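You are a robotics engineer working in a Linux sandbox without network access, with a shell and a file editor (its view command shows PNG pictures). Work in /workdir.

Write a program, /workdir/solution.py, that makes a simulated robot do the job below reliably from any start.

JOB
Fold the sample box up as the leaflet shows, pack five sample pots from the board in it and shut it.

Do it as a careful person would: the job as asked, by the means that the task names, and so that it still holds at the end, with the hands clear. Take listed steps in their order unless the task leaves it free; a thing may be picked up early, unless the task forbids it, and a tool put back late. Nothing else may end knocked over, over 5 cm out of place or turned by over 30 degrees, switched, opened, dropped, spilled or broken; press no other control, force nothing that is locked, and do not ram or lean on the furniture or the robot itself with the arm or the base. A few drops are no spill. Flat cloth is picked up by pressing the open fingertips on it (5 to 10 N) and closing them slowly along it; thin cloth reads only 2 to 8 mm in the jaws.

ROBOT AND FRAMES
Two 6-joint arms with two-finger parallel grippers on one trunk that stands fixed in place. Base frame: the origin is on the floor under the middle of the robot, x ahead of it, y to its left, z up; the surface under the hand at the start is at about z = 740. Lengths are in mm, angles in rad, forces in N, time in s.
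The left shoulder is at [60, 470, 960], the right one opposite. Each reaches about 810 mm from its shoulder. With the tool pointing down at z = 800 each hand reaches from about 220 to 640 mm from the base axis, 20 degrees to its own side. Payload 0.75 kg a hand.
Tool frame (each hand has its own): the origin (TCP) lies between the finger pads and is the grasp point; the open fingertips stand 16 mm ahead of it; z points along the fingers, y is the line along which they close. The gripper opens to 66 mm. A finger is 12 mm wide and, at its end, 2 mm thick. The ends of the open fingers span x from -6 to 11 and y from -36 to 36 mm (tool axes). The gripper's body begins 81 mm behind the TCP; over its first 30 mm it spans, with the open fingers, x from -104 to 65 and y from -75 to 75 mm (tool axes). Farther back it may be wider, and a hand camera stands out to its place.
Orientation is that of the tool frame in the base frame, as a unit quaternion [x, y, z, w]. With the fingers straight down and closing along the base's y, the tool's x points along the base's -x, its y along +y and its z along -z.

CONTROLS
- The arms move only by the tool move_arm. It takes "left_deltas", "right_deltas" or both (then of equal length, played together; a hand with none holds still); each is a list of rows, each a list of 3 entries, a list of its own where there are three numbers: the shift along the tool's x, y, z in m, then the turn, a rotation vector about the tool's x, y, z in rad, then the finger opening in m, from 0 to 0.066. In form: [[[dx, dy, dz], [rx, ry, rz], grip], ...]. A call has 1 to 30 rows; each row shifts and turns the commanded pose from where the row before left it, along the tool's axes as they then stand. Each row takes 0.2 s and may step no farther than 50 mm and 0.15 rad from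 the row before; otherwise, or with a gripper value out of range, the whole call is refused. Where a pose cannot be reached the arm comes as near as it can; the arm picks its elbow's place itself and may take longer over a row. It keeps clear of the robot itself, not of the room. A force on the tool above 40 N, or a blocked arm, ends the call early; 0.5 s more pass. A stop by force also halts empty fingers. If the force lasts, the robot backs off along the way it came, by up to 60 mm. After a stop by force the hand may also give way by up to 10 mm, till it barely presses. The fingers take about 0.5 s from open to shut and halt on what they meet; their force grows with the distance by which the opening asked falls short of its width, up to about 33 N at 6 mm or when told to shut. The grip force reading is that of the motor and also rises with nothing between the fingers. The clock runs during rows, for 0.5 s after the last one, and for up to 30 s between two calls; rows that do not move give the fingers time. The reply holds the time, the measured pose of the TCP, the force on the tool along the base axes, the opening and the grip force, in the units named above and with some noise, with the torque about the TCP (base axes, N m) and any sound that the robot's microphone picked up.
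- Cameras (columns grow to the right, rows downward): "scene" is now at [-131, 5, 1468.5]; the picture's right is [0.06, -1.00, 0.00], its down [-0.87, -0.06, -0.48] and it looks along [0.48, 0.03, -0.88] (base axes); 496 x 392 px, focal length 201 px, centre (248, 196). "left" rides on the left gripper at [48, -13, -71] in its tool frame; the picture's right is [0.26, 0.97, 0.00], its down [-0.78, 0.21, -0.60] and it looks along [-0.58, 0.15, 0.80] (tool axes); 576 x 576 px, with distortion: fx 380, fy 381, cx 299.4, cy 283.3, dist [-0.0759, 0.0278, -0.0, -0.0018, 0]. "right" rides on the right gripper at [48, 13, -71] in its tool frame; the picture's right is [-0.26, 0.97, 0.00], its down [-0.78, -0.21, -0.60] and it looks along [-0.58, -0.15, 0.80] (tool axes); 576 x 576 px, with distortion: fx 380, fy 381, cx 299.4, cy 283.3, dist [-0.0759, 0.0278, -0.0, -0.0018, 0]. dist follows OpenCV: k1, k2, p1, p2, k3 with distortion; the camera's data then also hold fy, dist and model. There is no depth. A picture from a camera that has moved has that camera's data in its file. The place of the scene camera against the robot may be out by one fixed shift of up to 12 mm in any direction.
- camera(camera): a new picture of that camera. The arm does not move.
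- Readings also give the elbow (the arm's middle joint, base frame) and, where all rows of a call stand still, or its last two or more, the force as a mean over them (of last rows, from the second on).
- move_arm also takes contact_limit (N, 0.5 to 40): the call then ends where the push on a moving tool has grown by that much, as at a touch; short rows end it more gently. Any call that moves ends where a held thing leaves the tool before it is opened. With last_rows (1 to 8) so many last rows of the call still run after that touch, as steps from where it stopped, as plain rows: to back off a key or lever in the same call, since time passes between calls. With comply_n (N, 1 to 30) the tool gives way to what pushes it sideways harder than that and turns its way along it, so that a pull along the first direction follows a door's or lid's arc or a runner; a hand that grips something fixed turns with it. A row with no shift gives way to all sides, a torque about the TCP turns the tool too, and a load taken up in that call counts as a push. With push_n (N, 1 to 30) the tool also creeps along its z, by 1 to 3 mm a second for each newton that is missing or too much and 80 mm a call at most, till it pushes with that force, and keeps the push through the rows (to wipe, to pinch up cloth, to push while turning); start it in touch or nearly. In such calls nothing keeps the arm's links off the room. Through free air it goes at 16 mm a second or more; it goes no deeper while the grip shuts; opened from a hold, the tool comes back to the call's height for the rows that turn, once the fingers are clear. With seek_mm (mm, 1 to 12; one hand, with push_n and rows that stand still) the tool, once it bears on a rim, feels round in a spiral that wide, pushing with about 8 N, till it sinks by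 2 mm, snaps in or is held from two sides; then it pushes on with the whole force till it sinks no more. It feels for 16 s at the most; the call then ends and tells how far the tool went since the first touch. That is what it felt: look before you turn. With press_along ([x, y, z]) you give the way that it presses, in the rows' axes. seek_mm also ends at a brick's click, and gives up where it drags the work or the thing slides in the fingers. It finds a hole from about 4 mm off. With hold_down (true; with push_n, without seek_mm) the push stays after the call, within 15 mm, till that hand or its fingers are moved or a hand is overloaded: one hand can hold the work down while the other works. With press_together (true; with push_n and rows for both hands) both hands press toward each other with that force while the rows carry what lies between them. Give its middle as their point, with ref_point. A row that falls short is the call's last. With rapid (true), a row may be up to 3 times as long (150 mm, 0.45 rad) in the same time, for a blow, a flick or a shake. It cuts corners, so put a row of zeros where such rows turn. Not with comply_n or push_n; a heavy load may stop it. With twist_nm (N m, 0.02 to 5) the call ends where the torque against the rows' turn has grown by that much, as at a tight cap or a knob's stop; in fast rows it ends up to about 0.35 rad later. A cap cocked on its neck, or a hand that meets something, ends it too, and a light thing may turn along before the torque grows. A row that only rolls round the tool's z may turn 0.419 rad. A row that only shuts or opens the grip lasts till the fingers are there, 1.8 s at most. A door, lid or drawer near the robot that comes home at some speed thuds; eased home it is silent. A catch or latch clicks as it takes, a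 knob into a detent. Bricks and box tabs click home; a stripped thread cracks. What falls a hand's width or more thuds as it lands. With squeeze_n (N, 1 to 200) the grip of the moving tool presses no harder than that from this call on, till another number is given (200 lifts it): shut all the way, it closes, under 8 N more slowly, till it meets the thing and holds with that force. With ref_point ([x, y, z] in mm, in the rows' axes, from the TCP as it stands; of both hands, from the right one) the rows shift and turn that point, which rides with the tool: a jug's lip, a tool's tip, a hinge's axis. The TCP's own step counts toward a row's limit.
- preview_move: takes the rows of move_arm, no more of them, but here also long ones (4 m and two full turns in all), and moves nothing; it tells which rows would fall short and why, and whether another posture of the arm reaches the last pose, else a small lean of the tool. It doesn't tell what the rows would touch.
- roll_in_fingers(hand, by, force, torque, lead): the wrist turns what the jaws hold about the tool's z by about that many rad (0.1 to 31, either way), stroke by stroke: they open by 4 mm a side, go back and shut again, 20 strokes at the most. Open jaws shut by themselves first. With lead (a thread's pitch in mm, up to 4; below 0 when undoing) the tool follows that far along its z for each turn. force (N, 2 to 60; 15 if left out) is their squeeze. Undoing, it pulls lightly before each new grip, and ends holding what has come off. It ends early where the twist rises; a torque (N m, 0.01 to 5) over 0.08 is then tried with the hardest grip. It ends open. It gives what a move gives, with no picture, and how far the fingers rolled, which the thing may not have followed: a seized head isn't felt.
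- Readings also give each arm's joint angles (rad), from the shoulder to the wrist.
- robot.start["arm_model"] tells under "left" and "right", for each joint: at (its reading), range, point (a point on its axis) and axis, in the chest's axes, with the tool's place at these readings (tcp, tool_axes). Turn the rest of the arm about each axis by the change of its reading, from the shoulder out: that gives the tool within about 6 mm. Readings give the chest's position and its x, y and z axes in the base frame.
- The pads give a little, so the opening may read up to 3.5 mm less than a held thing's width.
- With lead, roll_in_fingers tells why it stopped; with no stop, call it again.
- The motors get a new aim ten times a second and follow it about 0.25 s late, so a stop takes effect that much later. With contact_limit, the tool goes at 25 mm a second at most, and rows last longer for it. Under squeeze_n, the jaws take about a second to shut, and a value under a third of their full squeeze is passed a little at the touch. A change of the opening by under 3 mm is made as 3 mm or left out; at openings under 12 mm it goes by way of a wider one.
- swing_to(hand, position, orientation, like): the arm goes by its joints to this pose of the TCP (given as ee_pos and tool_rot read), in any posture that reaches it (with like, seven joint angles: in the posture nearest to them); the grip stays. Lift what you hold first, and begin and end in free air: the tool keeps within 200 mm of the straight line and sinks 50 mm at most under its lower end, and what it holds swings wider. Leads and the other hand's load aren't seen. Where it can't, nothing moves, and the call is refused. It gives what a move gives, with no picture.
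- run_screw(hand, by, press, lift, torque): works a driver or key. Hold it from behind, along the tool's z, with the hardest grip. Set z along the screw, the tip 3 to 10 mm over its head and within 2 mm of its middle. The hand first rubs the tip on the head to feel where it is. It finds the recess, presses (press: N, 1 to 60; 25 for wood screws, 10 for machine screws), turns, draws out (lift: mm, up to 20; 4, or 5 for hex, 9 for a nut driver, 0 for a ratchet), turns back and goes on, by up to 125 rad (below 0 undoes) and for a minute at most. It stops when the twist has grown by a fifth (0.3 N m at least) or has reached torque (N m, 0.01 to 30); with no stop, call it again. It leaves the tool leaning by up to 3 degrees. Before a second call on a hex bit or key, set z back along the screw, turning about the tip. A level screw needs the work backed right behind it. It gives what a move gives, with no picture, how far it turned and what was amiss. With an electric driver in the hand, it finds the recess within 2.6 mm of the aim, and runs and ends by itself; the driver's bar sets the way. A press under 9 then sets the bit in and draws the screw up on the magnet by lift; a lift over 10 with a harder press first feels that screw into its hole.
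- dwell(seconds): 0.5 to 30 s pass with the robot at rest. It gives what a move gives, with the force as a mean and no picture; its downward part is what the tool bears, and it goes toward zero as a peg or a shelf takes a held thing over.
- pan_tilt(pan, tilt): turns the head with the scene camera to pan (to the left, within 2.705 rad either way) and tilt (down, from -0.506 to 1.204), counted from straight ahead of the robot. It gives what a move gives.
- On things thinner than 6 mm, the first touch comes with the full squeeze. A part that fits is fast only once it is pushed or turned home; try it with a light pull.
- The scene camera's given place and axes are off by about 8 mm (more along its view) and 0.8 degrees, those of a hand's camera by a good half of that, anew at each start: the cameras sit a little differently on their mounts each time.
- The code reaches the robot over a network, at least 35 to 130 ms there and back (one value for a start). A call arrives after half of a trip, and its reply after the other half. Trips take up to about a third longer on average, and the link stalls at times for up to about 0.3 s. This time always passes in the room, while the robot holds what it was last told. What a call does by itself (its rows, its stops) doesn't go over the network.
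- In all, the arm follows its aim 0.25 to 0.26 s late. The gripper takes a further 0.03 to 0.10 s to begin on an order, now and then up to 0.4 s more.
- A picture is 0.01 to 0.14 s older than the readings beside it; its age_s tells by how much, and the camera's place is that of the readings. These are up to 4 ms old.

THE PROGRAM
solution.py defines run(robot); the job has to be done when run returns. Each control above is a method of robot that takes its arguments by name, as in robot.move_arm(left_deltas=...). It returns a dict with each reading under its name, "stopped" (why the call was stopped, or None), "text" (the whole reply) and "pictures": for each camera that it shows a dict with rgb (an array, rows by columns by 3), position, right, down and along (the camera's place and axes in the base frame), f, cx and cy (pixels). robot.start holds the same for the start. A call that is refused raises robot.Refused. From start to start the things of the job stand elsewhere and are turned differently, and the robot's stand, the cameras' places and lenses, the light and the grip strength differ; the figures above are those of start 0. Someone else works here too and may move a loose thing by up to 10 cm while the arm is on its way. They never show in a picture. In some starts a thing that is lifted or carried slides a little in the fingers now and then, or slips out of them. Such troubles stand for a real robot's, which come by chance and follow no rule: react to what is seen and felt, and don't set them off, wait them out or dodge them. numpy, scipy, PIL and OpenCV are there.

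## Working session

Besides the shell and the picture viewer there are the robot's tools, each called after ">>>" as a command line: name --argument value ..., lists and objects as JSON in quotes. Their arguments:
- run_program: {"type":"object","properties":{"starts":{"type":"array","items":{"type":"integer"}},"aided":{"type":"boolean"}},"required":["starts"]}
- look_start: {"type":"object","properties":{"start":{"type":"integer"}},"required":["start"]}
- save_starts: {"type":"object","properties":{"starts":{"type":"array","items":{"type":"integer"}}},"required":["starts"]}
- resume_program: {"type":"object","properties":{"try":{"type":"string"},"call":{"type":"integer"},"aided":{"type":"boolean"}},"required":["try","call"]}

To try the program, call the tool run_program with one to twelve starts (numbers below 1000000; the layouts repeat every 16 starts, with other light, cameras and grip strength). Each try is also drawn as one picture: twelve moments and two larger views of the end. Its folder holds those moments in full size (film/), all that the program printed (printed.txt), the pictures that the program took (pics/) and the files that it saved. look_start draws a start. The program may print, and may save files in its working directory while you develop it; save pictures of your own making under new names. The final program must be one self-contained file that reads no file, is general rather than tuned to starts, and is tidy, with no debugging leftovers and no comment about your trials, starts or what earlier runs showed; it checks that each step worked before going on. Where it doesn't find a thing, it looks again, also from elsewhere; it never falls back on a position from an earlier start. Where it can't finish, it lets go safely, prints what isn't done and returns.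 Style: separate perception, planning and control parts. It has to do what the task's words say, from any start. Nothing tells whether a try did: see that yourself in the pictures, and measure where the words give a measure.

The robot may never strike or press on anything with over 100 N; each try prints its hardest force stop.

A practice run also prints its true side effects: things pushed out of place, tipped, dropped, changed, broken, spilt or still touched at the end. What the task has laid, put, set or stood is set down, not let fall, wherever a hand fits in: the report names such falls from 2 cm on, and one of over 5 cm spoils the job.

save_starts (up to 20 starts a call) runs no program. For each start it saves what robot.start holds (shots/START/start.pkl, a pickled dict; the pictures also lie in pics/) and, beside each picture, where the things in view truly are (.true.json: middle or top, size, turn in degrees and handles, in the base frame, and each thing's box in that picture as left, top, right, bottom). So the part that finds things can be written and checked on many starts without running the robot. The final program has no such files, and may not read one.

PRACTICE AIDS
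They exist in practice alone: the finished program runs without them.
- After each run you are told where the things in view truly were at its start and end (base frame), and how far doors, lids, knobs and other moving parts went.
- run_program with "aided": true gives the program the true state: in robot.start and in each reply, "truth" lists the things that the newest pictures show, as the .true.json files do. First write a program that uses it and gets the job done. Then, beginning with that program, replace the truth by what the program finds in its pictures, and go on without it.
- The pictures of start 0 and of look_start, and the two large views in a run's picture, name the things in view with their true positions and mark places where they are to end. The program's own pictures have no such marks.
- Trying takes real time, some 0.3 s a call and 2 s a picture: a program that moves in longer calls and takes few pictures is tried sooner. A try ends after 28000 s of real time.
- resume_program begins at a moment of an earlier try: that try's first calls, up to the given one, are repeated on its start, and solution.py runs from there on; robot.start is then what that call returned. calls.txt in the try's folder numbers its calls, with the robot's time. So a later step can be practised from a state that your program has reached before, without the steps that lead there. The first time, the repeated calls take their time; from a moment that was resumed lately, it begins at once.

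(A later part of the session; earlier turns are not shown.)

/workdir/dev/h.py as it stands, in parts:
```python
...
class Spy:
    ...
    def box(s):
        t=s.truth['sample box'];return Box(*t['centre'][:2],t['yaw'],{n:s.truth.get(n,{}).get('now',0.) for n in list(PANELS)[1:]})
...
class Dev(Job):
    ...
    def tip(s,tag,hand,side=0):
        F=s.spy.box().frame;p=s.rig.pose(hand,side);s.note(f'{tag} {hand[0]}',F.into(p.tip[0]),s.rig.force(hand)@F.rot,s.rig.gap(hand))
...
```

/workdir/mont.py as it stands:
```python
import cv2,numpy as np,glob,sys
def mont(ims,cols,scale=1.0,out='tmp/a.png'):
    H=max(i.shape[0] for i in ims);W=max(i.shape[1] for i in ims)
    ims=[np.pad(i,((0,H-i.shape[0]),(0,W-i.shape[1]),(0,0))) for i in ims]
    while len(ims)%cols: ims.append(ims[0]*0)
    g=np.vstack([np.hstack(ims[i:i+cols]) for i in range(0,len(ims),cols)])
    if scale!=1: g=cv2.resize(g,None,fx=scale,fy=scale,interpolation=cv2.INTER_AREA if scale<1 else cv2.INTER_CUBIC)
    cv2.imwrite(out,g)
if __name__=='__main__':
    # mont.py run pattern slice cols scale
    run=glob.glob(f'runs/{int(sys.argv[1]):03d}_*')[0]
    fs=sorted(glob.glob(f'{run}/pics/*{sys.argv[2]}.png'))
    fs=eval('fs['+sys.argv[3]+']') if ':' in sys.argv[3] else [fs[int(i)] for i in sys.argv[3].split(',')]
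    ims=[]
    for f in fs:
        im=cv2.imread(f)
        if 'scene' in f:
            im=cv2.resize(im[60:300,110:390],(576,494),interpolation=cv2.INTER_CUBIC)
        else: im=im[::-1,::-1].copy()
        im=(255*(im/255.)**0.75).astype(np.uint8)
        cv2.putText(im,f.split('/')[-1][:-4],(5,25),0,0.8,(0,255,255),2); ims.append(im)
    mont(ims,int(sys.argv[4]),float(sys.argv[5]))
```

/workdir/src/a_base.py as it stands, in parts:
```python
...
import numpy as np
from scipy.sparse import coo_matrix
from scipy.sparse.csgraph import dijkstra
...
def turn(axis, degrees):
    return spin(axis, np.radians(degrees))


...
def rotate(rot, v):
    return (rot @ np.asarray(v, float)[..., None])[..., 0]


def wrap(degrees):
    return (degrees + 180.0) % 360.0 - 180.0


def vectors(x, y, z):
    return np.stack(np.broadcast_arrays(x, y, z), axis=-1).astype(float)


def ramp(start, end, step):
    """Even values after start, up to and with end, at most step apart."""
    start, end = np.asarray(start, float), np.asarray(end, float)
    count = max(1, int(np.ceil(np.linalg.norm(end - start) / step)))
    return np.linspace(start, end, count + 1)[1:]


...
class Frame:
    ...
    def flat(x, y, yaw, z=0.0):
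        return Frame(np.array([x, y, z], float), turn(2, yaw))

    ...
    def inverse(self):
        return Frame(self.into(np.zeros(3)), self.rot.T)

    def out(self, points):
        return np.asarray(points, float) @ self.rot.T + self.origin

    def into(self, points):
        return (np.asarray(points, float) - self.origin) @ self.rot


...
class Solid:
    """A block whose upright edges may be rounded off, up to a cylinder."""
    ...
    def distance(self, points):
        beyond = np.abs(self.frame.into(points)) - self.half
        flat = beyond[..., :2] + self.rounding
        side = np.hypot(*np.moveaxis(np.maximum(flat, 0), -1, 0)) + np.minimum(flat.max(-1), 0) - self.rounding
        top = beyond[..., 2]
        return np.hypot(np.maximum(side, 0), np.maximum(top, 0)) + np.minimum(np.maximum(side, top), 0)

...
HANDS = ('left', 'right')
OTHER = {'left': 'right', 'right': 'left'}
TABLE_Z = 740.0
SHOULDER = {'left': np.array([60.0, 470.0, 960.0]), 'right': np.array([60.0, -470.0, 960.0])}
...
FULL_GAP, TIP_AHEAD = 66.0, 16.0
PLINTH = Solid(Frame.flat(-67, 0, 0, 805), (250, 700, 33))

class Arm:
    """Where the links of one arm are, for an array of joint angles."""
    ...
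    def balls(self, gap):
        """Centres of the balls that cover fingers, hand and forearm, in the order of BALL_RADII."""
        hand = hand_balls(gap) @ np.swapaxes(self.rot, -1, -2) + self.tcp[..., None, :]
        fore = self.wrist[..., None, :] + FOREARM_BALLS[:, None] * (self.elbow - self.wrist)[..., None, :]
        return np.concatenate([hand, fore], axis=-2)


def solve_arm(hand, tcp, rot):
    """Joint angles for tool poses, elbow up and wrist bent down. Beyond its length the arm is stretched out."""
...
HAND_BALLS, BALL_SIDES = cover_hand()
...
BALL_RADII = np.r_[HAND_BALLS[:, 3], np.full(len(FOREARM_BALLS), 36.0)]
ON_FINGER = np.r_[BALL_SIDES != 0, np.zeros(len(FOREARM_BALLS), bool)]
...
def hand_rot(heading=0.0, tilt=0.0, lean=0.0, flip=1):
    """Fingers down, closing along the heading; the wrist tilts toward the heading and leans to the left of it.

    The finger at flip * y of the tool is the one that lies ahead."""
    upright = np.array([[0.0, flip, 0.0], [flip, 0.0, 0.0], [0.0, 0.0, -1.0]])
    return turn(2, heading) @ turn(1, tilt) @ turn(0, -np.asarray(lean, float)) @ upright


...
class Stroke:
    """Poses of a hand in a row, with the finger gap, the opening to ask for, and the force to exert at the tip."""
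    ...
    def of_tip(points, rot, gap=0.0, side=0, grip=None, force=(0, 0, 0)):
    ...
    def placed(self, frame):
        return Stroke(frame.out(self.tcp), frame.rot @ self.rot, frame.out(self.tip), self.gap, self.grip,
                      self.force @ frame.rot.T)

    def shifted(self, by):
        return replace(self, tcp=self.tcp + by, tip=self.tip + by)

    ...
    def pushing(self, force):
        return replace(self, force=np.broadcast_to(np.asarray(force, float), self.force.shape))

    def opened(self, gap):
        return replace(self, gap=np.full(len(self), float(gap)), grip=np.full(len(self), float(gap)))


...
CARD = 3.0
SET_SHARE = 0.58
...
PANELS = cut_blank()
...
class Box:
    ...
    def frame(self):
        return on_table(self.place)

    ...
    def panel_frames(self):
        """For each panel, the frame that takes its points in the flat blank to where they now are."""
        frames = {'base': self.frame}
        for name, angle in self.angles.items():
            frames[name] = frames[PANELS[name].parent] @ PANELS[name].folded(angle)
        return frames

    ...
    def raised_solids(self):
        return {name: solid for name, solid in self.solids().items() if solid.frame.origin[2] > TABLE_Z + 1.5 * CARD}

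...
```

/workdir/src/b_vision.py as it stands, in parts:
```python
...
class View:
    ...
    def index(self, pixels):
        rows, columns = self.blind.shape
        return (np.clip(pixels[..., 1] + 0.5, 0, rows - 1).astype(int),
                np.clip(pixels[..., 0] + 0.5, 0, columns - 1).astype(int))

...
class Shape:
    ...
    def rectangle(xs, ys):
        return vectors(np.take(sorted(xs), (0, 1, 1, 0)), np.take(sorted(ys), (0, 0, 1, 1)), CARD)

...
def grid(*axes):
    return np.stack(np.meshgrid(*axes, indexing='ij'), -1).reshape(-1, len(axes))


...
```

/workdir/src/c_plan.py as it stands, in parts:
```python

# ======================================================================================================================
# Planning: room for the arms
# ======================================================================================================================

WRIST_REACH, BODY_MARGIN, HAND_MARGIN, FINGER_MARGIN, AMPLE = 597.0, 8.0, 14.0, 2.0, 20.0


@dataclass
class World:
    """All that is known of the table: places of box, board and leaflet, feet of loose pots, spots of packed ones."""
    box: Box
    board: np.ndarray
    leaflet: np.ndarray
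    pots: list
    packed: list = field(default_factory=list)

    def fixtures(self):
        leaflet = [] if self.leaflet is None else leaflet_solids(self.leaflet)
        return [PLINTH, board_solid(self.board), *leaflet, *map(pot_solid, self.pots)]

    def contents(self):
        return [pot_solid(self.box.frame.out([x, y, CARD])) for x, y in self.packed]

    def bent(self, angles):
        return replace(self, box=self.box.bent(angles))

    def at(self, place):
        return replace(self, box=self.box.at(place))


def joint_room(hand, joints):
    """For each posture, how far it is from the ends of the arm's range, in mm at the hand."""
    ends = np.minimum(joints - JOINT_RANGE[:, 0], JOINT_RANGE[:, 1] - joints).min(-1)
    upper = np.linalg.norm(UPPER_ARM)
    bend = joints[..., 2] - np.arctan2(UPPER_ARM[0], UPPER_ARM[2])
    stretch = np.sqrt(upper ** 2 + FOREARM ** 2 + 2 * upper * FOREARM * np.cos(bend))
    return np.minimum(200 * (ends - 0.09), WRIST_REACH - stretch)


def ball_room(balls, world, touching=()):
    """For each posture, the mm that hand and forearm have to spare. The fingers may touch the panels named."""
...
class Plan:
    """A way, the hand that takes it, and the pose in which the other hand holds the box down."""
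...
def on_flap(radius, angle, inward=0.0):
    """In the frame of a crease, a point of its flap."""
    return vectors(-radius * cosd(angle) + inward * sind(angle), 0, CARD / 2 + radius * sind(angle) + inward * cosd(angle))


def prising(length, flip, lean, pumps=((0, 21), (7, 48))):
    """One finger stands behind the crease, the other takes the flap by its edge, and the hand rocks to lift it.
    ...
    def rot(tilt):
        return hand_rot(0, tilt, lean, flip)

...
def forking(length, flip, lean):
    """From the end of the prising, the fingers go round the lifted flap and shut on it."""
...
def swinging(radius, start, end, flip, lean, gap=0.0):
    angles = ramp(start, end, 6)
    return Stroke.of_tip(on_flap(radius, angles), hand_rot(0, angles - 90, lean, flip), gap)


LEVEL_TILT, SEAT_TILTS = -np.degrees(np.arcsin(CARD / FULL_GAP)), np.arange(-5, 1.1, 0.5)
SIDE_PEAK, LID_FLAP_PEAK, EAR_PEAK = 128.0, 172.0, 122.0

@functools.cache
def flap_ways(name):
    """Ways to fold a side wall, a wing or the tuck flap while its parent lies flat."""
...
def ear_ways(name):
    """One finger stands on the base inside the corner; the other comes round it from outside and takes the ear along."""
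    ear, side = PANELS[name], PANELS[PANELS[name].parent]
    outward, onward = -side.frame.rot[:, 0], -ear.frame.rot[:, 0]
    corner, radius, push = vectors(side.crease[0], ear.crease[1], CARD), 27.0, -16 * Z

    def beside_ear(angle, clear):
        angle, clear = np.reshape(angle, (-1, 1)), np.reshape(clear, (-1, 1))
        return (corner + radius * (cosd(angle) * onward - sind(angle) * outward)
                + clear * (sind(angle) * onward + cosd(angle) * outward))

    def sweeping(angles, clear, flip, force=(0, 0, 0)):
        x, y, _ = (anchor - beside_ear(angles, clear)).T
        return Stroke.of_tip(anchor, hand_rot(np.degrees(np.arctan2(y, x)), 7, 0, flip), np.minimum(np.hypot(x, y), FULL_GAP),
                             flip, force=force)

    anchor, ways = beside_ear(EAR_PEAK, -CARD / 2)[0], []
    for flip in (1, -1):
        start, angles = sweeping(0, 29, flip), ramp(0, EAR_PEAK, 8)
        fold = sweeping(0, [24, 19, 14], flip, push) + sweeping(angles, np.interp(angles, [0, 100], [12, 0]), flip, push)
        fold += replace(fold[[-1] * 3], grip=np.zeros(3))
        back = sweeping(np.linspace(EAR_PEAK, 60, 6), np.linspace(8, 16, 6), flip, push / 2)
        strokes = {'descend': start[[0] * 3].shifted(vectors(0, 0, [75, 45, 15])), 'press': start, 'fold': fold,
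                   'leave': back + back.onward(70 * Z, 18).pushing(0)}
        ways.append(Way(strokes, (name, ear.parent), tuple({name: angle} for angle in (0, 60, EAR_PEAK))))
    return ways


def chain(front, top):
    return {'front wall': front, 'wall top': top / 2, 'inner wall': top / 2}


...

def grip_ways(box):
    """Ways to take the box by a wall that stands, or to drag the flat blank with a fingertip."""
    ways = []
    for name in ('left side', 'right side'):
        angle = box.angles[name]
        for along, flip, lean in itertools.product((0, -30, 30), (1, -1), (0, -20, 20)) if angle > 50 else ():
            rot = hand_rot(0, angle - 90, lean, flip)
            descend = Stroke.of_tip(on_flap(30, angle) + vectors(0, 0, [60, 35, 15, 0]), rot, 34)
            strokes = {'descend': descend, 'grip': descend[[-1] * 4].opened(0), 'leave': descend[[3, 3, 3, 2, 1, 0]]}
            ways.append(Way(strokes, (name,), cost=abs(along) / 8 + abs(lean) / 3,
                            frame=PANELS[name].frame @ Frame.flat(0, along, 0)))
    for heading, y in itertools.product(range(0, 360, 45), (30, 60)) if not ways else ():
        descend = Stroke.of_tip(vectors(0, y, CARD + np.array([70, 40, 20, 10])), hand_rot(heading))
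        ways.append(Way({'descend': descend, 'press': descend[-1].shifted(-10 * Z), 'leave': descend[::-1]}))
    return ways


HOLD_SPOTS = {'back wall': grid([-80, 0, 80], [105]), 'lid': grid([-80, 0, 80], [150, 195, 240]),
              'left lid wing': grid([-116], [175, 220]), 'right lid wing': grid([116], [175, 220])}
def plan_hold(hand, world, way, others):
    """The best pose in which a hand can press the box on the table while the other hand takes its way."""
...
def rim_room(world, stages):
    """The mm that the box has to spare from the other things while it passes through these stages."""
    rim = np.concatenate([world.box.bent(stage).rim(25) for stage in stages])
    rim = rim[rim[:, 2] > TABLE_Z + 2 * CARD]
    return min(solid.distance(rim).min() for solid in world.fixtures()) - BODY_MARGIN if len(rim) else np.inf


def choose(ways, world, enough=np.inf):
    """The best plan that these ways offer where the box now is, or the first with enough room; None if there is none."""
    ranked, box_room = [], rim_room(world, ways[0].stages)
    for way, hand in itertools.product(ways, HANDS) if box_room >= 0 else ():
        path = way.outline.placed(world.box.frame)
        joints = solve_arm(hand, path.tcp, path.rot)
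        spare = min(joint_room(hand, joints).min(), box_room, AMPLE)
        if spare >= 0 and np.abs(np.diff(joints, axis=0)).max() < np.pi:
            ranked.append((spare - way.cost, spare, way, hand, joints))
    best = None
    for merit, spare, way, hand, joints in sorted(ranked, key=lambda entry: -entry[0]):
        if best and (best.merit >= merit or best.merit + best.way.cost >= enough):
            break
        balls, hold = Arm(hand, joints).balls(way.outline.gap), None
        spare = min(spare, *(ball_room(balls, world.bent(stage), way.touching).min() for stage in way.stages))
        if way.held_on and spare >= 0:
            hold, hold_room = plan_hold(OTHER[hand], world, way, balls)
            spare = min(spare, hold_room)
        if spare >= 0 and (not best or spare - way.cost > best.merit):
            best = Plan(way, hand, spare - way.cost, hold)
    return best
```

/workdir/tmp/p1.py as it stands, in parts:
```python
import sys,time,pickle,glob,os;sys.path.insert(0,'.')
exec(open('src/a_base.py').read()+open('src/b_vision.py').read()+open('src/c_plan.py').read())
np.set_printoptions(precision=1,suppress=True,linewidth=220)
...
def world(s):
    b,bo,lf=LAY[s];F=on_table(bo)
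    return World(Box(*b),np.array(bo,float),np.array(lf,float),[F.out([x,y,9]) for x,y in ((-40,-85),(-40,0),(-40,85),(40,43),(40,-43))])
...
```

```bash
cd /workdir && cp -r src tmp/src_v1 && python - <<'E'
import re
s=open('src/c_plan.py').read()
s=s.replace('''@dataclass
class Way:''','''@dataclass(eq=False)
class Way:''')
a=s.index("LEVEL_TILT, SEAT_TILTS");b=s.index("@functools.cache\ndef ear_ways")
s=s[:a]+'''def pressing(radius, end, flip, lean):
    """From the end of the swing, the fingers part and the outer one presses the flap farther over, then lets it rise."""
    angles = np.r_[SWING, SWING, ramp(SWING, end, 4)]
    tilts = np.interp(angles, [SWING, 150, 172], [SWING - 90, 16, 0])
    press = Stroke.of_tip(on_flap(radius + 2, angles, -CARD / 2), hand_rot(0, tilts, lean, flip), 22, -flip,
                          force=np.outer(angles > SWING, -5 * Z))
    back = Stroke.of_tip(on_flap(radius + 2, ramp(end, 75, 10), -CARD), hand_rot(0, tilts[-1] / 2, lean, flip), 40, -flip)
    return {'press': press, 'leave': back + back.onward(60 * Z, 20)}


LEVEL_TILT, SEAT_TILTS = -np.degrees(np.arcsin(CARD / FULL_GAP)), np.arange(-5, 1.1, 0.5)
SWING, EAR_PEAK = 122.0, 122.0
FLAP_PEAKS = {'left side': 150.0, 'right side': 150.0, 'inner wall': 165.0, 'left lid wing': 172.0,
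              'right lid wing': 172.0, 'lid flap': 172.0}
LEANS = (0, -12, 12, -24, 24)


@functools.cache
def flap_ways(name):
    """Ways to fold a flap while its parent lies flat."""
    panel, peak, ways = PANELS[name], FLAP_PEAKS[name], []
    for along, flip, lean in itertools.product((0, -22, 22), (1, -1), LEANS):
        fork, radius = forking(panel.length, flip, lean)
        strokes = {**prising(panel.length, flip, lean), **fork, 'fold': swinging(radius, 60, SWING, flip, lean),
                   **pressing(radius, peak, flip, lean)}
        ways.append(Way(strokes, (name,), ({name: 60}, {name: SWING}), (), abs(along) / 8 + abs(lean) / 3,
                        panel.frame @ Frame.flat(0, along, 0)))
    return tuple(ways)


'''+s[b:]
s=s.replace('''for angle in (0, 60, EAR_PEAK))))
    return ways''','''for angle in (0, 60, EAR_PEAK))))
    return tuple(ways)''')
a=s.index("def chain(");b=s.index("def grip_ways")
s=s[:a]+'''FRONT = ('front wall', 'wall top', 'inner wall', 'left front ear', 'right front ear')


@functools.cache
def front_ways():
    """Ways to raise the front wall by the ridge that the folded inner wall makes."""
    ways = []
    for along, flip, lean in itertools.product((0, -15, 15), (1, -1), LEANS[:3]):
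        strokes = prising(RIDGE, flip, lean, FRONT_PUMPS)
        strokes['leave'] = strokes[f'ease {len(FRONT_PUMPS) - 1}'].onward(100 * Z, 18).pushing(0)
        ways.append(Way(strokes, FRONT, ({},), (), abs(along) / 8 + abs(lean) / 3,
                        PANELS['front wall'].frame @ Frame.flat(0, along, 0)))
    return tuple(ways)


RIDGE, FRONT_PUMPS = 57.6, ((0, 21), (7, 48), (22, 64), (33, 76), (40, 84))


'''+s[b:]
s=s.replace('''        spare = min(joint_room(hand, joints).min(), box_room, AMPLE)
''','''        spare = min(joint_room(hand, joints).min(), box_room, AMPLE, *-3 * TABLE.distance(path.tip[path.tip[:, 2] < TABLE_Z + 5]))
''')
s+='''

# ======================================================================================================================
# Planning: where the box has to stand for a step, and how it gets there
# ======================================================================================================================

MAP_CORNER, MAP_CELL, MAP_SIZE = np.array([-150.0, -700.0]), 5.0, np.array([250, 350])
PLACE_STEP, YAW_TO_MM, PASSING_ROOM, GOOD_ROOM, HOLDER_REACH = np.array([20.0, 20.0, 5.0]), 3.0, 14.0, 8.0, 700.0
REACH_RADII, REACH_YAWS = np.arange(100, 900, 20.0), np.arange(-180, 181, 7.5)


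class Floor:
    """Where on the table the box has room in its present shape, and the shortest ways to there."""

    def __init__(self, world, may_turn):
        cells = MAP_CORNER + MAP_CELL * grid(*map(np.arange, MAP_SIZE))
        layers = [np.min([solid.distance(vectors(*cells.T, TABLE_Z + height)) for solid in world.fixtures()], axis=0)
                  for height in (2, 40)]
        self.map = np.reshape(layers, (2, *MAP_SIZE))
        rim = world.box.frame.into(world.box.rim(20))
        rim[:, 2] = rim[:, 2] > 20
        self.rim = rim[np.unique(np.round(rim / (14, 14, 1)), axis=0, return_index=True)[1]]
        here = world.box.place
        axes = [here[i] + PLACE_STEP[i] * np.arange(min(0, np.ceil((low - here[i]) / PLACE_STEP[i])),
                                                    max(0, (high - here[i]) // PLACE_STEP[i]) + 1)
                for i, (low, high) in enumerate([(285, 660), (-220, 600)])]
        axes.append(here[2] + np.arange(0, 360 if may_turn else 1, PLACE_STEP[2]))
        self.places = grid(*axes)
        self.start = int(np.argmin(np.linalg.norm(self.places - here, axis=1)))
        self.room, overhang = self.survey(self.places)
        self.lengths, self.before = dijkstra(self.link(list(map(len, axes)), overhang), directed=False, indices=self.start,
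                                             return_predecessors=True)

    def survey(self, places):
        """For each place, the mm between the box and the other things, and how far it hangs over the table's edge."""
        rooms, overhangs = [], []
        for some in np.array_split(places, len(places) // 4000 + 1):
            points = self.rim[:, :2] @ np.swapaxes(turn(2, some[:, 2])[:, :2, :2], 1, 2) + some[:, None, :2]
            cells = np.clip(np.round((points - MAP_CORNER) / MAP_CELL).astype(int), 0, MAP_SIZE - 1)
            rooms.append(self.map[self.rim[:, 2].astype(int), cells[..., 0], cells[..., 1]].min(-1))
            overhangs.append(np.maximum((np.abs(points - TABLE.frame.origin[:2]) - TABLE.half[:2]).max((1, 2)), 0))
        return np.concatenate(rooms), np.concatenate(overhangs)

    def link(self, shape, overhang):
        toll = 1 + np.maximum(PASSING_ROOM - self.room, 0) + np.maximum(30 - self.room, 0) / 30 + overhang / 100
        free, nodes = self.room >= min(self.room[self.start], PASSING_ROOM / 2) - 2, np.arange(len(toll)).reshape(shape)
        pairs = [(nodes[1:], nodes[:-1], 1), (nodes[:, 1:], nodes[:, :-1], 1), (nodes[1:, 1:], nodes[:-1, :-1], 1.4),
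                 (nodes[1:, :-1], nodes[:-1, 1:], 1.4), (nodes, np.roll(nodes, 1, axis=2), YAW_TO_MM / 4)]
        one, other, length = (np.concatenate([np.broadcast_to(pair[i], pair[0].shape).ravel() for pair in pairs]) for i in range(3))
        kept = free[one] & free[other]
        return coo_matrix(((PLACE_STEP[0] * length * (toll[one] + toll[other]) / 2)[kept], (one[kept], other[kept])), (len(toll),) * 2)

    def path_to(self, node):
        """Places from where the box is to one of the places, in as few straight legs as leave it the room."""
        nodes = [node]
        while nodes[0] != self.start:
            nodes.insert(0, self.before[nodes[0]])
        corners, scale = self.places[nodes], np.array([1, 1, YAW_TO_MM])
        corners[:, 2] = np.unwrap(corners[:, 2], period=360)
        path, first = [corners[:1]], 0
        while first < len(nodes) - 1:
            for last in range(len(nodes) - 1, first, -1):
                leg = ramp(corners[first] * scale, corners[last] * scale, 12) / scale
                if self.survey(leg)[0].min() >= min(self.room[nodes[first:last + 1]].min(), PASSING_ROOM) - 1:
                    break
            path.append(leg)
            first = last
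        return np.concatenate(path)


@functools.cache
def reach_table(ways):
    """The room that an arm has in the best of these ways, by distance and yaw of the box as seen from its shoulder."""
    places = grid(SHOULDER['left'][0] + REACH_RADII, SHOULDER['left'][1:2], REACH_YAWS)
    rots, origins = turn(2, places[:, 2:]), vectors(places[:, :1], places[:, 1:2], TABLE_Z)
    best = np.full(len(places), -40.0)
    for way in sorted(ways, key=lambda way: way.cost):
        marks, chosen = np.c_[way.outline.tcp, 200 * way.outline.rot.reshape(-1, 9)], [0]
        for _ in range(6):
            chosen.append(np.argmax(cdist(marks, marks[chosen]).min(-1)))
        poses, open_ = way.outline[sorted(chosen)], best < AMPLE - way.cost
        joints = solve_arm('left', rotate(rots[open_], poses.tcp) + origins[open_], rots[open_] @ poses.rot)
        spare = np.where(np.ptp(joints[..., 3:], axis=1).max(-1) < 3.6, joint_room('left', joints).min(-1), -40)
        best[open_] = np.maximum(best[open_], np.minimum(spare, 2 * AMPLE) - way.cost)
    return best.reshape(len(REACH_RADII), -1)


def reach_at(ways, places):
    """A quick guess at the merit of the best plan for each of many places of the box."""
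    best = np.full(len(places), -np.inf)
    for hand in HANDS:
        x, y = (places[:, :2] - SHOULDER[hand][:2]).T
        at = [(np.hypot(x, y) - REACH_RADII[0]) / np.diff(REACH_RADII)[0],
              (wrap(places[:, 2] - np.degrees(np.arctan2(y, x))) - REACH_YAWS[0]) / np.diff(REACH_YAWS)[0]]
        merit = map_coordinates(reach_table(ways), at, order=1, mode='nearest')
        if ways[0].held_on:
            spots = np.concatenate([HOLD_SPOTS[name] for name in ways[0].held_on])
            spots = spots @ np.swapaxes(turn(2, places[:, 2])[:, :2, :2], 1, 2) + places[:, None, :2]
            merit = np.minimum(merit, HOLDER_REACH - np.linalg.norm(spots - SHOULDER[OTHER[hand]][:2], axis=-1).min(-1))
        best = np.maximum(best, merit)
    return best


def plan_station(world, agenda, tries=60):
    """A path to the place from which most of the coming steps can be done. The agenda lists groups of steps in order."""
    def worth(merits):
        total, onward, merits = 0.0, True, iter(merits)
        for group in agenda:
            group = np.array([next(merits) for _ in group])
            total = total + onward * (np.clip(group / GOOD_ROOM, 0, 1) * (1 + np.clip(group, 0, AMPLE) / 100)).sum(0)
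            onward = onward & (group >= GOOD_ROOM).all(0)
        return total

    floor, steps = Floor(world, bool(world.box.raised_solids())), sum(agenda, [])
    nodes = np.flatnonzero(np.isfinite(floor.lengths) & (floor.room >= PASSING_ROOM))
    places, tolls = floor.places[nodes], floor.lengths[nodes] / 1500
    guesses = np.array([reach_at(step.ways, places) for step in steps])
    hopes, best, best_worth = np.where(worth(guesses) > 0, worth(guesses) - tolls, -np.inf), None, -np.inf
    for attempt in range(tries):
        at = np.argmax(hopes)
        if hopes[at] <= best_worth + attempt / tries:
            break
        merits, there = np.full(len(steps), -1.0), world.at(places[at])
        for number, step in enumerate(steps):
            hoped = np.r_[merits[:number], guesses[number:, at]]
            if worth(hoped) > worth(np.r_[merits[:number], -1, hoped[number + 1:]]):
                plan = choose(step.ways, there, AMPLE - 5)
                merits[number] = max(plan.merit, 0.5) if plan else -1
            there = there.bent(step.result)
        if worth(merits) > 0 and worth(merits) - tolls[at] > best_worth:
            best, best_worth = nodes[at], worth(merits) - tolls[at]
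        apart = np.hypot(np.linalg.norm(places[:, :2] - places[at, :2], axis=1), YAW_TO_MM * wrap(places[:, 2] - places[at, 2]))
        hopes -= (hopes[at] - worth(merits) + tolls[at]) * np.exp(-(apart / 70) ** 2)
        hopes[apart < 25] = -np.inf
    return None if best is None else floor.path_to(best)


def plan_slide(world, path):
    """The hold with which the box can be moved farthest along a path, and the part of the path that it allows."""
    best, home = (1, -np.inf, None), world.box.frame.inverse()
    for way, hand in itertools.product(grip_ways(world.box), HANDS):
        held = way.strokes['hold'][-1].placed(way.frame)
        rots = turn(2, path[:, 2])
        joints = solve_arm(hand, rotate(rots, held.tcp) + vectors(*path[:, :2].T, TABLE_Z), rots @ held.rot)
        spare = np.where(np.abs(np.diff(joints, axis=0, prepend=joints[:1])).max(-1) < 0.6, joint_room(hand, joints), -1)
        if spare[:2].min() >= 0:
            spare = np.minimum(spare, ball_room(Arm(hand, joints).balls(34.0), world.at((5000, 0, 0))))
        count = int(np.argmax(np.r_[spare, -1] < 0))
        merit = min(*spare[:count], AMPLE, AMPLE) - way.cost
        if (count, merit) > best[:2] and all(choose([way], world.at(path[i]), hands=[hand]) for i in (0, count - 1)):
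            best = (count, merit, Plan(way, hand, merit))
    return best[2], path[:best[0]]


@dataclass
class Step:
    """A step of the folding: its name, the ways to do it, and the angles at which it leaves the panels."""
    name: str
    kind: str
    result: dict

    @property
    def ways(self):
        return {'flap': flap_ways, 'ear': ear_ways, 'front': lambda name: front_ways()}[self.kind](self.name)


def flap_step(name):
    return Step(name, 'flap', {name: SET_SHARE * FLAP_PEAKS[name]})


FOLDING = [[flap_step(f'{side} side') for side in HANDS],
           [Step(name, 'ear', {name: SET_SHARE * EAR_PEAK}) for name in PANELS if 'ear' in name],
           [flap_step('inner wall')],
           [Step('front wall', 'front', {'front wall': 45})],
           [flap_step(name) for name in ('left lid wing', 'right lid wing', 'lid flap')]]
'''
s=s.replace("def choose(ways, world, enough=np.inf):","def choose(ways, world, enough=np.inf, hands=HANDS):").replace("in itertools.product(ways, HANDS) if box_room","in itertools.product(ways, hands) if box_room")
s=s.replace("best, home = (1, -np.inf, None), world.box.frame.inverse()","best = (1, np.inf, None)")
s=s.replace("'grip': descend[[-1] * 4].opened(0)","'hold': descend[[-1] * 4].opened(0)").replace("'press': descend[-1].shifted(-10 * Z), 'leave'","'hold': descend[-1].shifted(-10 * Z), 'leave'")
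open('src/c_plan.py','w').write(s)
s=open('src/a_base.py').read()
s=s.replace("from scipy.sparse import coo_matrix","from scipy.ndimage import map_coordinates\nfrom scipy.sparse import coo_matrix")
s=s.replace("PLINTH = Solid","TABLE = Solid(Frame.flat(510, 200, 0, TABLE_Z), (290, 500, 100))\nPLINTH = Solid")
open('src/a_base.py','w').write(s)
E
cat > tmp/p3.py <<'E'
exec(open('tmp/p1.py').read().split("if __name__")[0])
def simulate(s,verbose=True):
    w=world(s);todo=[list(g) for g in FOLDING];out=[];t0=time.time();moved=False
    while todo:
        plans=[(choose(st.ways,w,AMPLE-5),st) for st in todo[0]]
        ok=[(p,st) for p,st in plans if p and (p.merit>=GOOD_ROOM or moved)]
        if ok:
            p,st=max(ok,key=lambda e:e[0].merit);w=w.bent(st.result);todo[0].remove(st);moved=False
            out.append(f"{''.join(x[0] for x in st.name.split()).upper()}{p.hand[0]}{p.merit:.0f}")
            if not todo[0]: todo.pop(0)
            continue
        if moved: out.append('STUCK');break
        path=plan_station(w,todo);moved=True
        if path is None: out.append('NOSTATION '+todo[0][0].name);break
        legs=''
        while len(path)>1:
            p,part=plan_slide(w,path)
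            if not p: legs+='X';break
            legs+=p.hand[0];w=w.at(part[-1]);path=path[len(part)-1:]
        out.append(f"->({w.box.x:.0f},{w.box.y:.0f},{wrap(w.box.yaw):.0f}){legs}")
    print(s,' '.join(out),f'{time.time()-t0:.0f}s',flush=True)
if __name__=='__main__':
    for s in eval(sys.argv[1]): simulate(s)
E
export OMP_NUM_THREADS=1; (timeout 550 python tmp/p3.py "range(0,8)" > tmp/o1 2>&1 &) ; timeout 550 python tmp/p3.py "range(8,16)" > tmp/o2 2>&1; sleep 5; cat tmp/o1 tmp/o2
```

```text
0 ->(369,506,-19)l RSl11 ->(429,426,26)l LSl14 RBEl20 LBEl20 RFEl17 LFEl16 IWl19 FWl20 RLWl12 ->(369,366,-19)l LFl20 LLWl11 9s
8 NOSTATION left side 3s
9 ->(404,172,-68)l LSl16 ->(424,512,152)l RSl13 RBEl20 LFEl20 LBEl20 RFEl14 IWl19 FWl20 LFl16 ->(484,292,87)l LLWl9 RLWl8 7s
10 NOSTATION left side 1s
Traceback (most recent call last):
  File "/workdir/tmp/p3.py", line 23, in <module>
    for s in eval(sys.argv[1]): simulate(s)
                                ~~~~~~~~^^^
  File "/workdir/tmp/p3.py", line 13, in simulate
    path=plan_station(w,todo);moved=True
  File "<string>", line 1333, in plan_station
ValueError: attempt to get argmax of an empty sequence
```

```bash
cd /workdir && export OMP_NUM_THREADS=1; sleep 30; cat tmp/o1; cat > tmp/q.py <<'E'
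exec(open('tmp/p1.py').read().split("if __name__")[0])
for s in range(16):
    w=world(s);f=Floor(w,False);ok=np.isfinite(f.lengths)&(f.room>=14)
    g=[reach_at(flap_ways(n),f.places) for n in ('left side','right side')]
    print(s,'room',f.room[f.start].round(),'nodes',ok.sum(),(f.room>=14).sum(),[int((x[ok]>8).sum()) for x in g],[f.places[ok][np.argmin(f.lengths[ok]+1e5*(x[ok]<8))] for x in g] if ok.any() else '')
E
python tmp/q.py
```

```text
0 ->(369,506,-19)l RSl11 ->(429,426,26)l LSl14 RBEl20 LBEl20 RFEl17 LFEl16 IWl19 FWl20 RLWl12 ->(369,366,-19)l LFl20 LLWl11 9s
1 ->(395,216,-98)l LSl20 RSl15 RFEl20 RBEl20 LFEl20 LBEl20 ->(335,456,-168)l IWl18 FWl18 LFl18 LLWl15 ->(435,356,-168)l RLWl18 7s
2 LSl20 ->(435,134,-129)l RSl17 RFEl20 LBEl20 RBEl20 ->(395,74,-109)l LFEl20 ->(315,374,176)l IWl15 FWl15 LLWl15 LFl15 ->(355,214,-139)l RLWl8 10s
3 LSl16 RSl12 RFEl17 RBEl17 LBEl17 LFEl11 ->(321,431,-173)l IWl15 FWl16 LLWl15 LFl14 ->(421,331,-173)l RLWl18 6s
4 ->(310,210,-4)l RSl11 ->(410,90,41)l LSl11 RBEl20 LBEl20 LFEr15 RFEl8 ->(310,410,-179)l IWl14 FWl12 LLWl14 LFl12 ->(350,370,-139)l RLWl10 10s
0 room 1.0 nodes 112 112 [109, 71] [array([389., 206., -19.]), array([329., 266., -19.])]
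1 room 30.0 nodes 134 134 [87, 12] [array([315., 136., -98.]), array([315., 176., -98.])]
2 room 10.0 nodes 56 56 [31, 14] [array([ 295.,  134., -119.]), array([ 295.,  134., -119.])]
3 room 23.0 nodes 85 85 [59, 18] [array([341., 211., -88.]), array([341., 211., -88.])]
4 room 32.0 nodes 102 122 [99, 69] [array([350., 170.,  -4.]), array([310., 190.,  -4.])]
5 room 18.0 nodes 199 199 [150, 110] [array([301., 221.,  27.]), array([301., 221.,  27.])]
6 room 14.0 nodes 119 119 [119, 98] [array([370., 232., -65.]), array([330., 272., -65.])]
7 room 48.0 nodes 116 116 [112, 61] [array([404., 277., -96.]), array([404., 277., -96.])]
8 room 30.0 nodes 17 19 [17, 1] [array([294., 197., -63.]), array([294.,  77., -63.])]
9 room 26.0 nodes 19 46 [19, 4] [array([344., 172., -68.]), array([304., 232., -68.])]
10 room 14.0 nodes 51 51 [49, 30] [array([326., 103., -29.]), array([286., 103., -29.])]
11 room 5.0 nodes 0 62 [0, 0] 
12 room 8.0 nodes 41 41 [38, 35] [array([ 336.,  224., -102.]), array([ 336.,  224., -102.])]
13 room 1.0 nodes 93 93 [68, 22] [array([304., 252., -96.]), array([304., 252., -96.])]
14 room 30.0 nodes 106 106 [72, 77] [array([ 338.,  290., -123.]), array([ 338.,  290., -123.])]
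15 room 26.0 nodes 118 118 [118, 69] [array([381., 261., -51.]), array([341., 281., -51.])]
```

```bash
cd /workdir && export OMP_NUM_THREADS=1; cat tmp/o1 | tail -3; cat > tmp/plot.py <<'E'
from mont import mont
def plot(w,extra=(),label=''):
    im=np.full((400,600,3),255,np.uint8)
    px=lambda p:(int((800-p[1])/2.2),int((950-p[0])/2.2))
    cv2.rectangle(im,px((220,700)),px((800,-300)),(220,220,220),-1)
    for s in w.fixtures():
        c=s.frame.out(np.array([(-1,-1,0),(1,-1,0),(1,1,0),(-1,1,0)])*s.half);cv2.polylines(im,[np.array([px(p) for p in c])],True,(200,0,0),1)
    for b,col in [(w.box,(0,0,200))]+[(e,(0,150,0)) for e in extra]:
        for n,f in b.panel_frames().items():
            c=f.out(vectors(*PANELS[n].outline.T,0));cv2.polylines(im,[np.array([px(p) for p in c])],True,col,1)
    for h in HANDS: cv2.circle(im,px(SHOULDER[h]),4,(0,0,0),-1);cv2.circle(im,px(SHOULDER[h]),int(597/2.2),(150,150,150),1)
    cv2.putText(im,str(label),(5,25),0,.8,(0,0,0),2);return im
E
cat > tmp/why.py <<'E'
exec(open("tmp/p1.py").read().rsplit("if __name__",1)[0]);exec(open('tmp/plot.py').read())
def why(way,hand,w):
    path=way.outline.placed(w.box.frame);q=solve_arm(hand,path.tcp,path.rot);balls=Arm(hand,q).balls(way.outline.gap)
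    print(' joint',joint_room(hand,q).min().round(),'rim',round(min(99,rim_room(w,way.stages))),'jump',np.abs(np.diff(q,axis=0)).max().round(1),'edge',np.round(min(-TABLE.distance(path.tip[path.tip[:,2]<745]),default=99)))
    names=['plinth','board']+(['sheet','plate'] if w.leaflet is not None else [])+['pot']*len(w.pots)
    for st in way.stages:
        ww=w.bent(st);S=list(zip(names,ww.fixtures()))+[('packed',s) for s in ww.contents()]+list(ww.box.raised_solids().items());o=[]
        for n,s in S:
            c=s.distance(balls)-BALL_RADII;c=np.where(ON_FINGER,np.inf if n in way.touching else 3*(c-FINGER_MARGIN),c-BODY_MARGIN)
            if c.min()<8: i,k=np.unravel_index(c.argmin(),c.shape);o.append(f'{n} {c.min():.0f} row{i} ball{HAND_BALLS[k,:3].astype(int) if k<len(HAND_BALLS) else "fore"}')
        print('  ',{k[:7]:v for k,v in st.items()},'table',np.where(ON_FINGER,np.inf,balls[...,2]-743-BALL_RADII-BODY_MARGIN).min().round(),o)
    if way.held_on: print('  hold',plan_hold(OTHER[hand],w,way,balls)[1])
E
cat > tmp/q.py <<'E'
exec(open('tmp/why.py').read())
for s in (8,10,11):
    w=world(s);print(s)
    for way in flap_ways('left side')[0:10:5]: why(way,'left',w)
mont([plot(world(s),label=s) for s in range(16)],4,.8)
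E
python tmp/q.py
```

```text
5 RSl20 ->(341,381,92)l LSl18 LFEl18 LBEl17 RFEl14 RBEl11 ->(321,361,-178)l IWl13 FWl18 LFl11 ->(481,281,97)l LLWl11 RLWl11 11s
6 ->(390,332,-65)l LSl17 RSl11 RFEl20 RBEl20 LFEl20 LBEl16 ->(390,332,5)l IWl19 FWl20 LFl20 ->(630,332,55)l LLWl20 RLWl20 8s
7 LSl20 RSl17 RFEl20 RBEl20 LFEl20 LBEl20 ->(424,477,154)l IWl19 FWl20 LFl20 ->(504,337,69)l RLWl17 LLWl15 8s
8
 joint -41.0 rim -18 jump 4.9 edge 0.0
   {'left si': 60} table 38.0 ['plinth -29 row36 ball[ -9 -64 -85]']
   {'left si': 122.0} table 38.0 ['plinth -29 row36 ball[ -9 -64 -85]']
 joint -39.0 rim -18 jump 1.9 edge 0.0
   {'left si': 60} table 38.0 ['plinth -28 row36 ball[ 52  13 -84]']
   {'left si': 122.0} table 38.0 ['plinth -28 row36 ball[ 52  13 -84]']
10
 joint -3.0 rim -18 jump 1.1 edge -36.0
   {'left si': 60} table 38.0 ['plinth -137 row36 ball[-10 -17 -64]']
   {'left si': 122.0} table 38.0 ['plinth -137 row36 ball[-10 -17 -64]']
 joint -6.0 rim -18 jump 5.3 edge -36.0
   {'left si': 60} table 38.0 ['plinth -137 row36 ball[ 10  17 -64]']
   {'left si': 122.0} table 38.0 ['plinth -137 row36 ball[ 10  17 -64]']
11
 joint -20.0 rim -10 jump 5.3 edge 79.0
   {'left si': 60} table 38.0 ['plinth -2 row36 ball[ -97   -9 -113]']
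   {'left si': 122.0} table 38.0 ['plinth -2 row36 ball[ -97   -9 -113]']
 joint -1.0 rim -10 jump 1.0 edge 79.0
   {'left si': 60} table 38.0 []
   {'left si': 122.0} table 38.0 []
```

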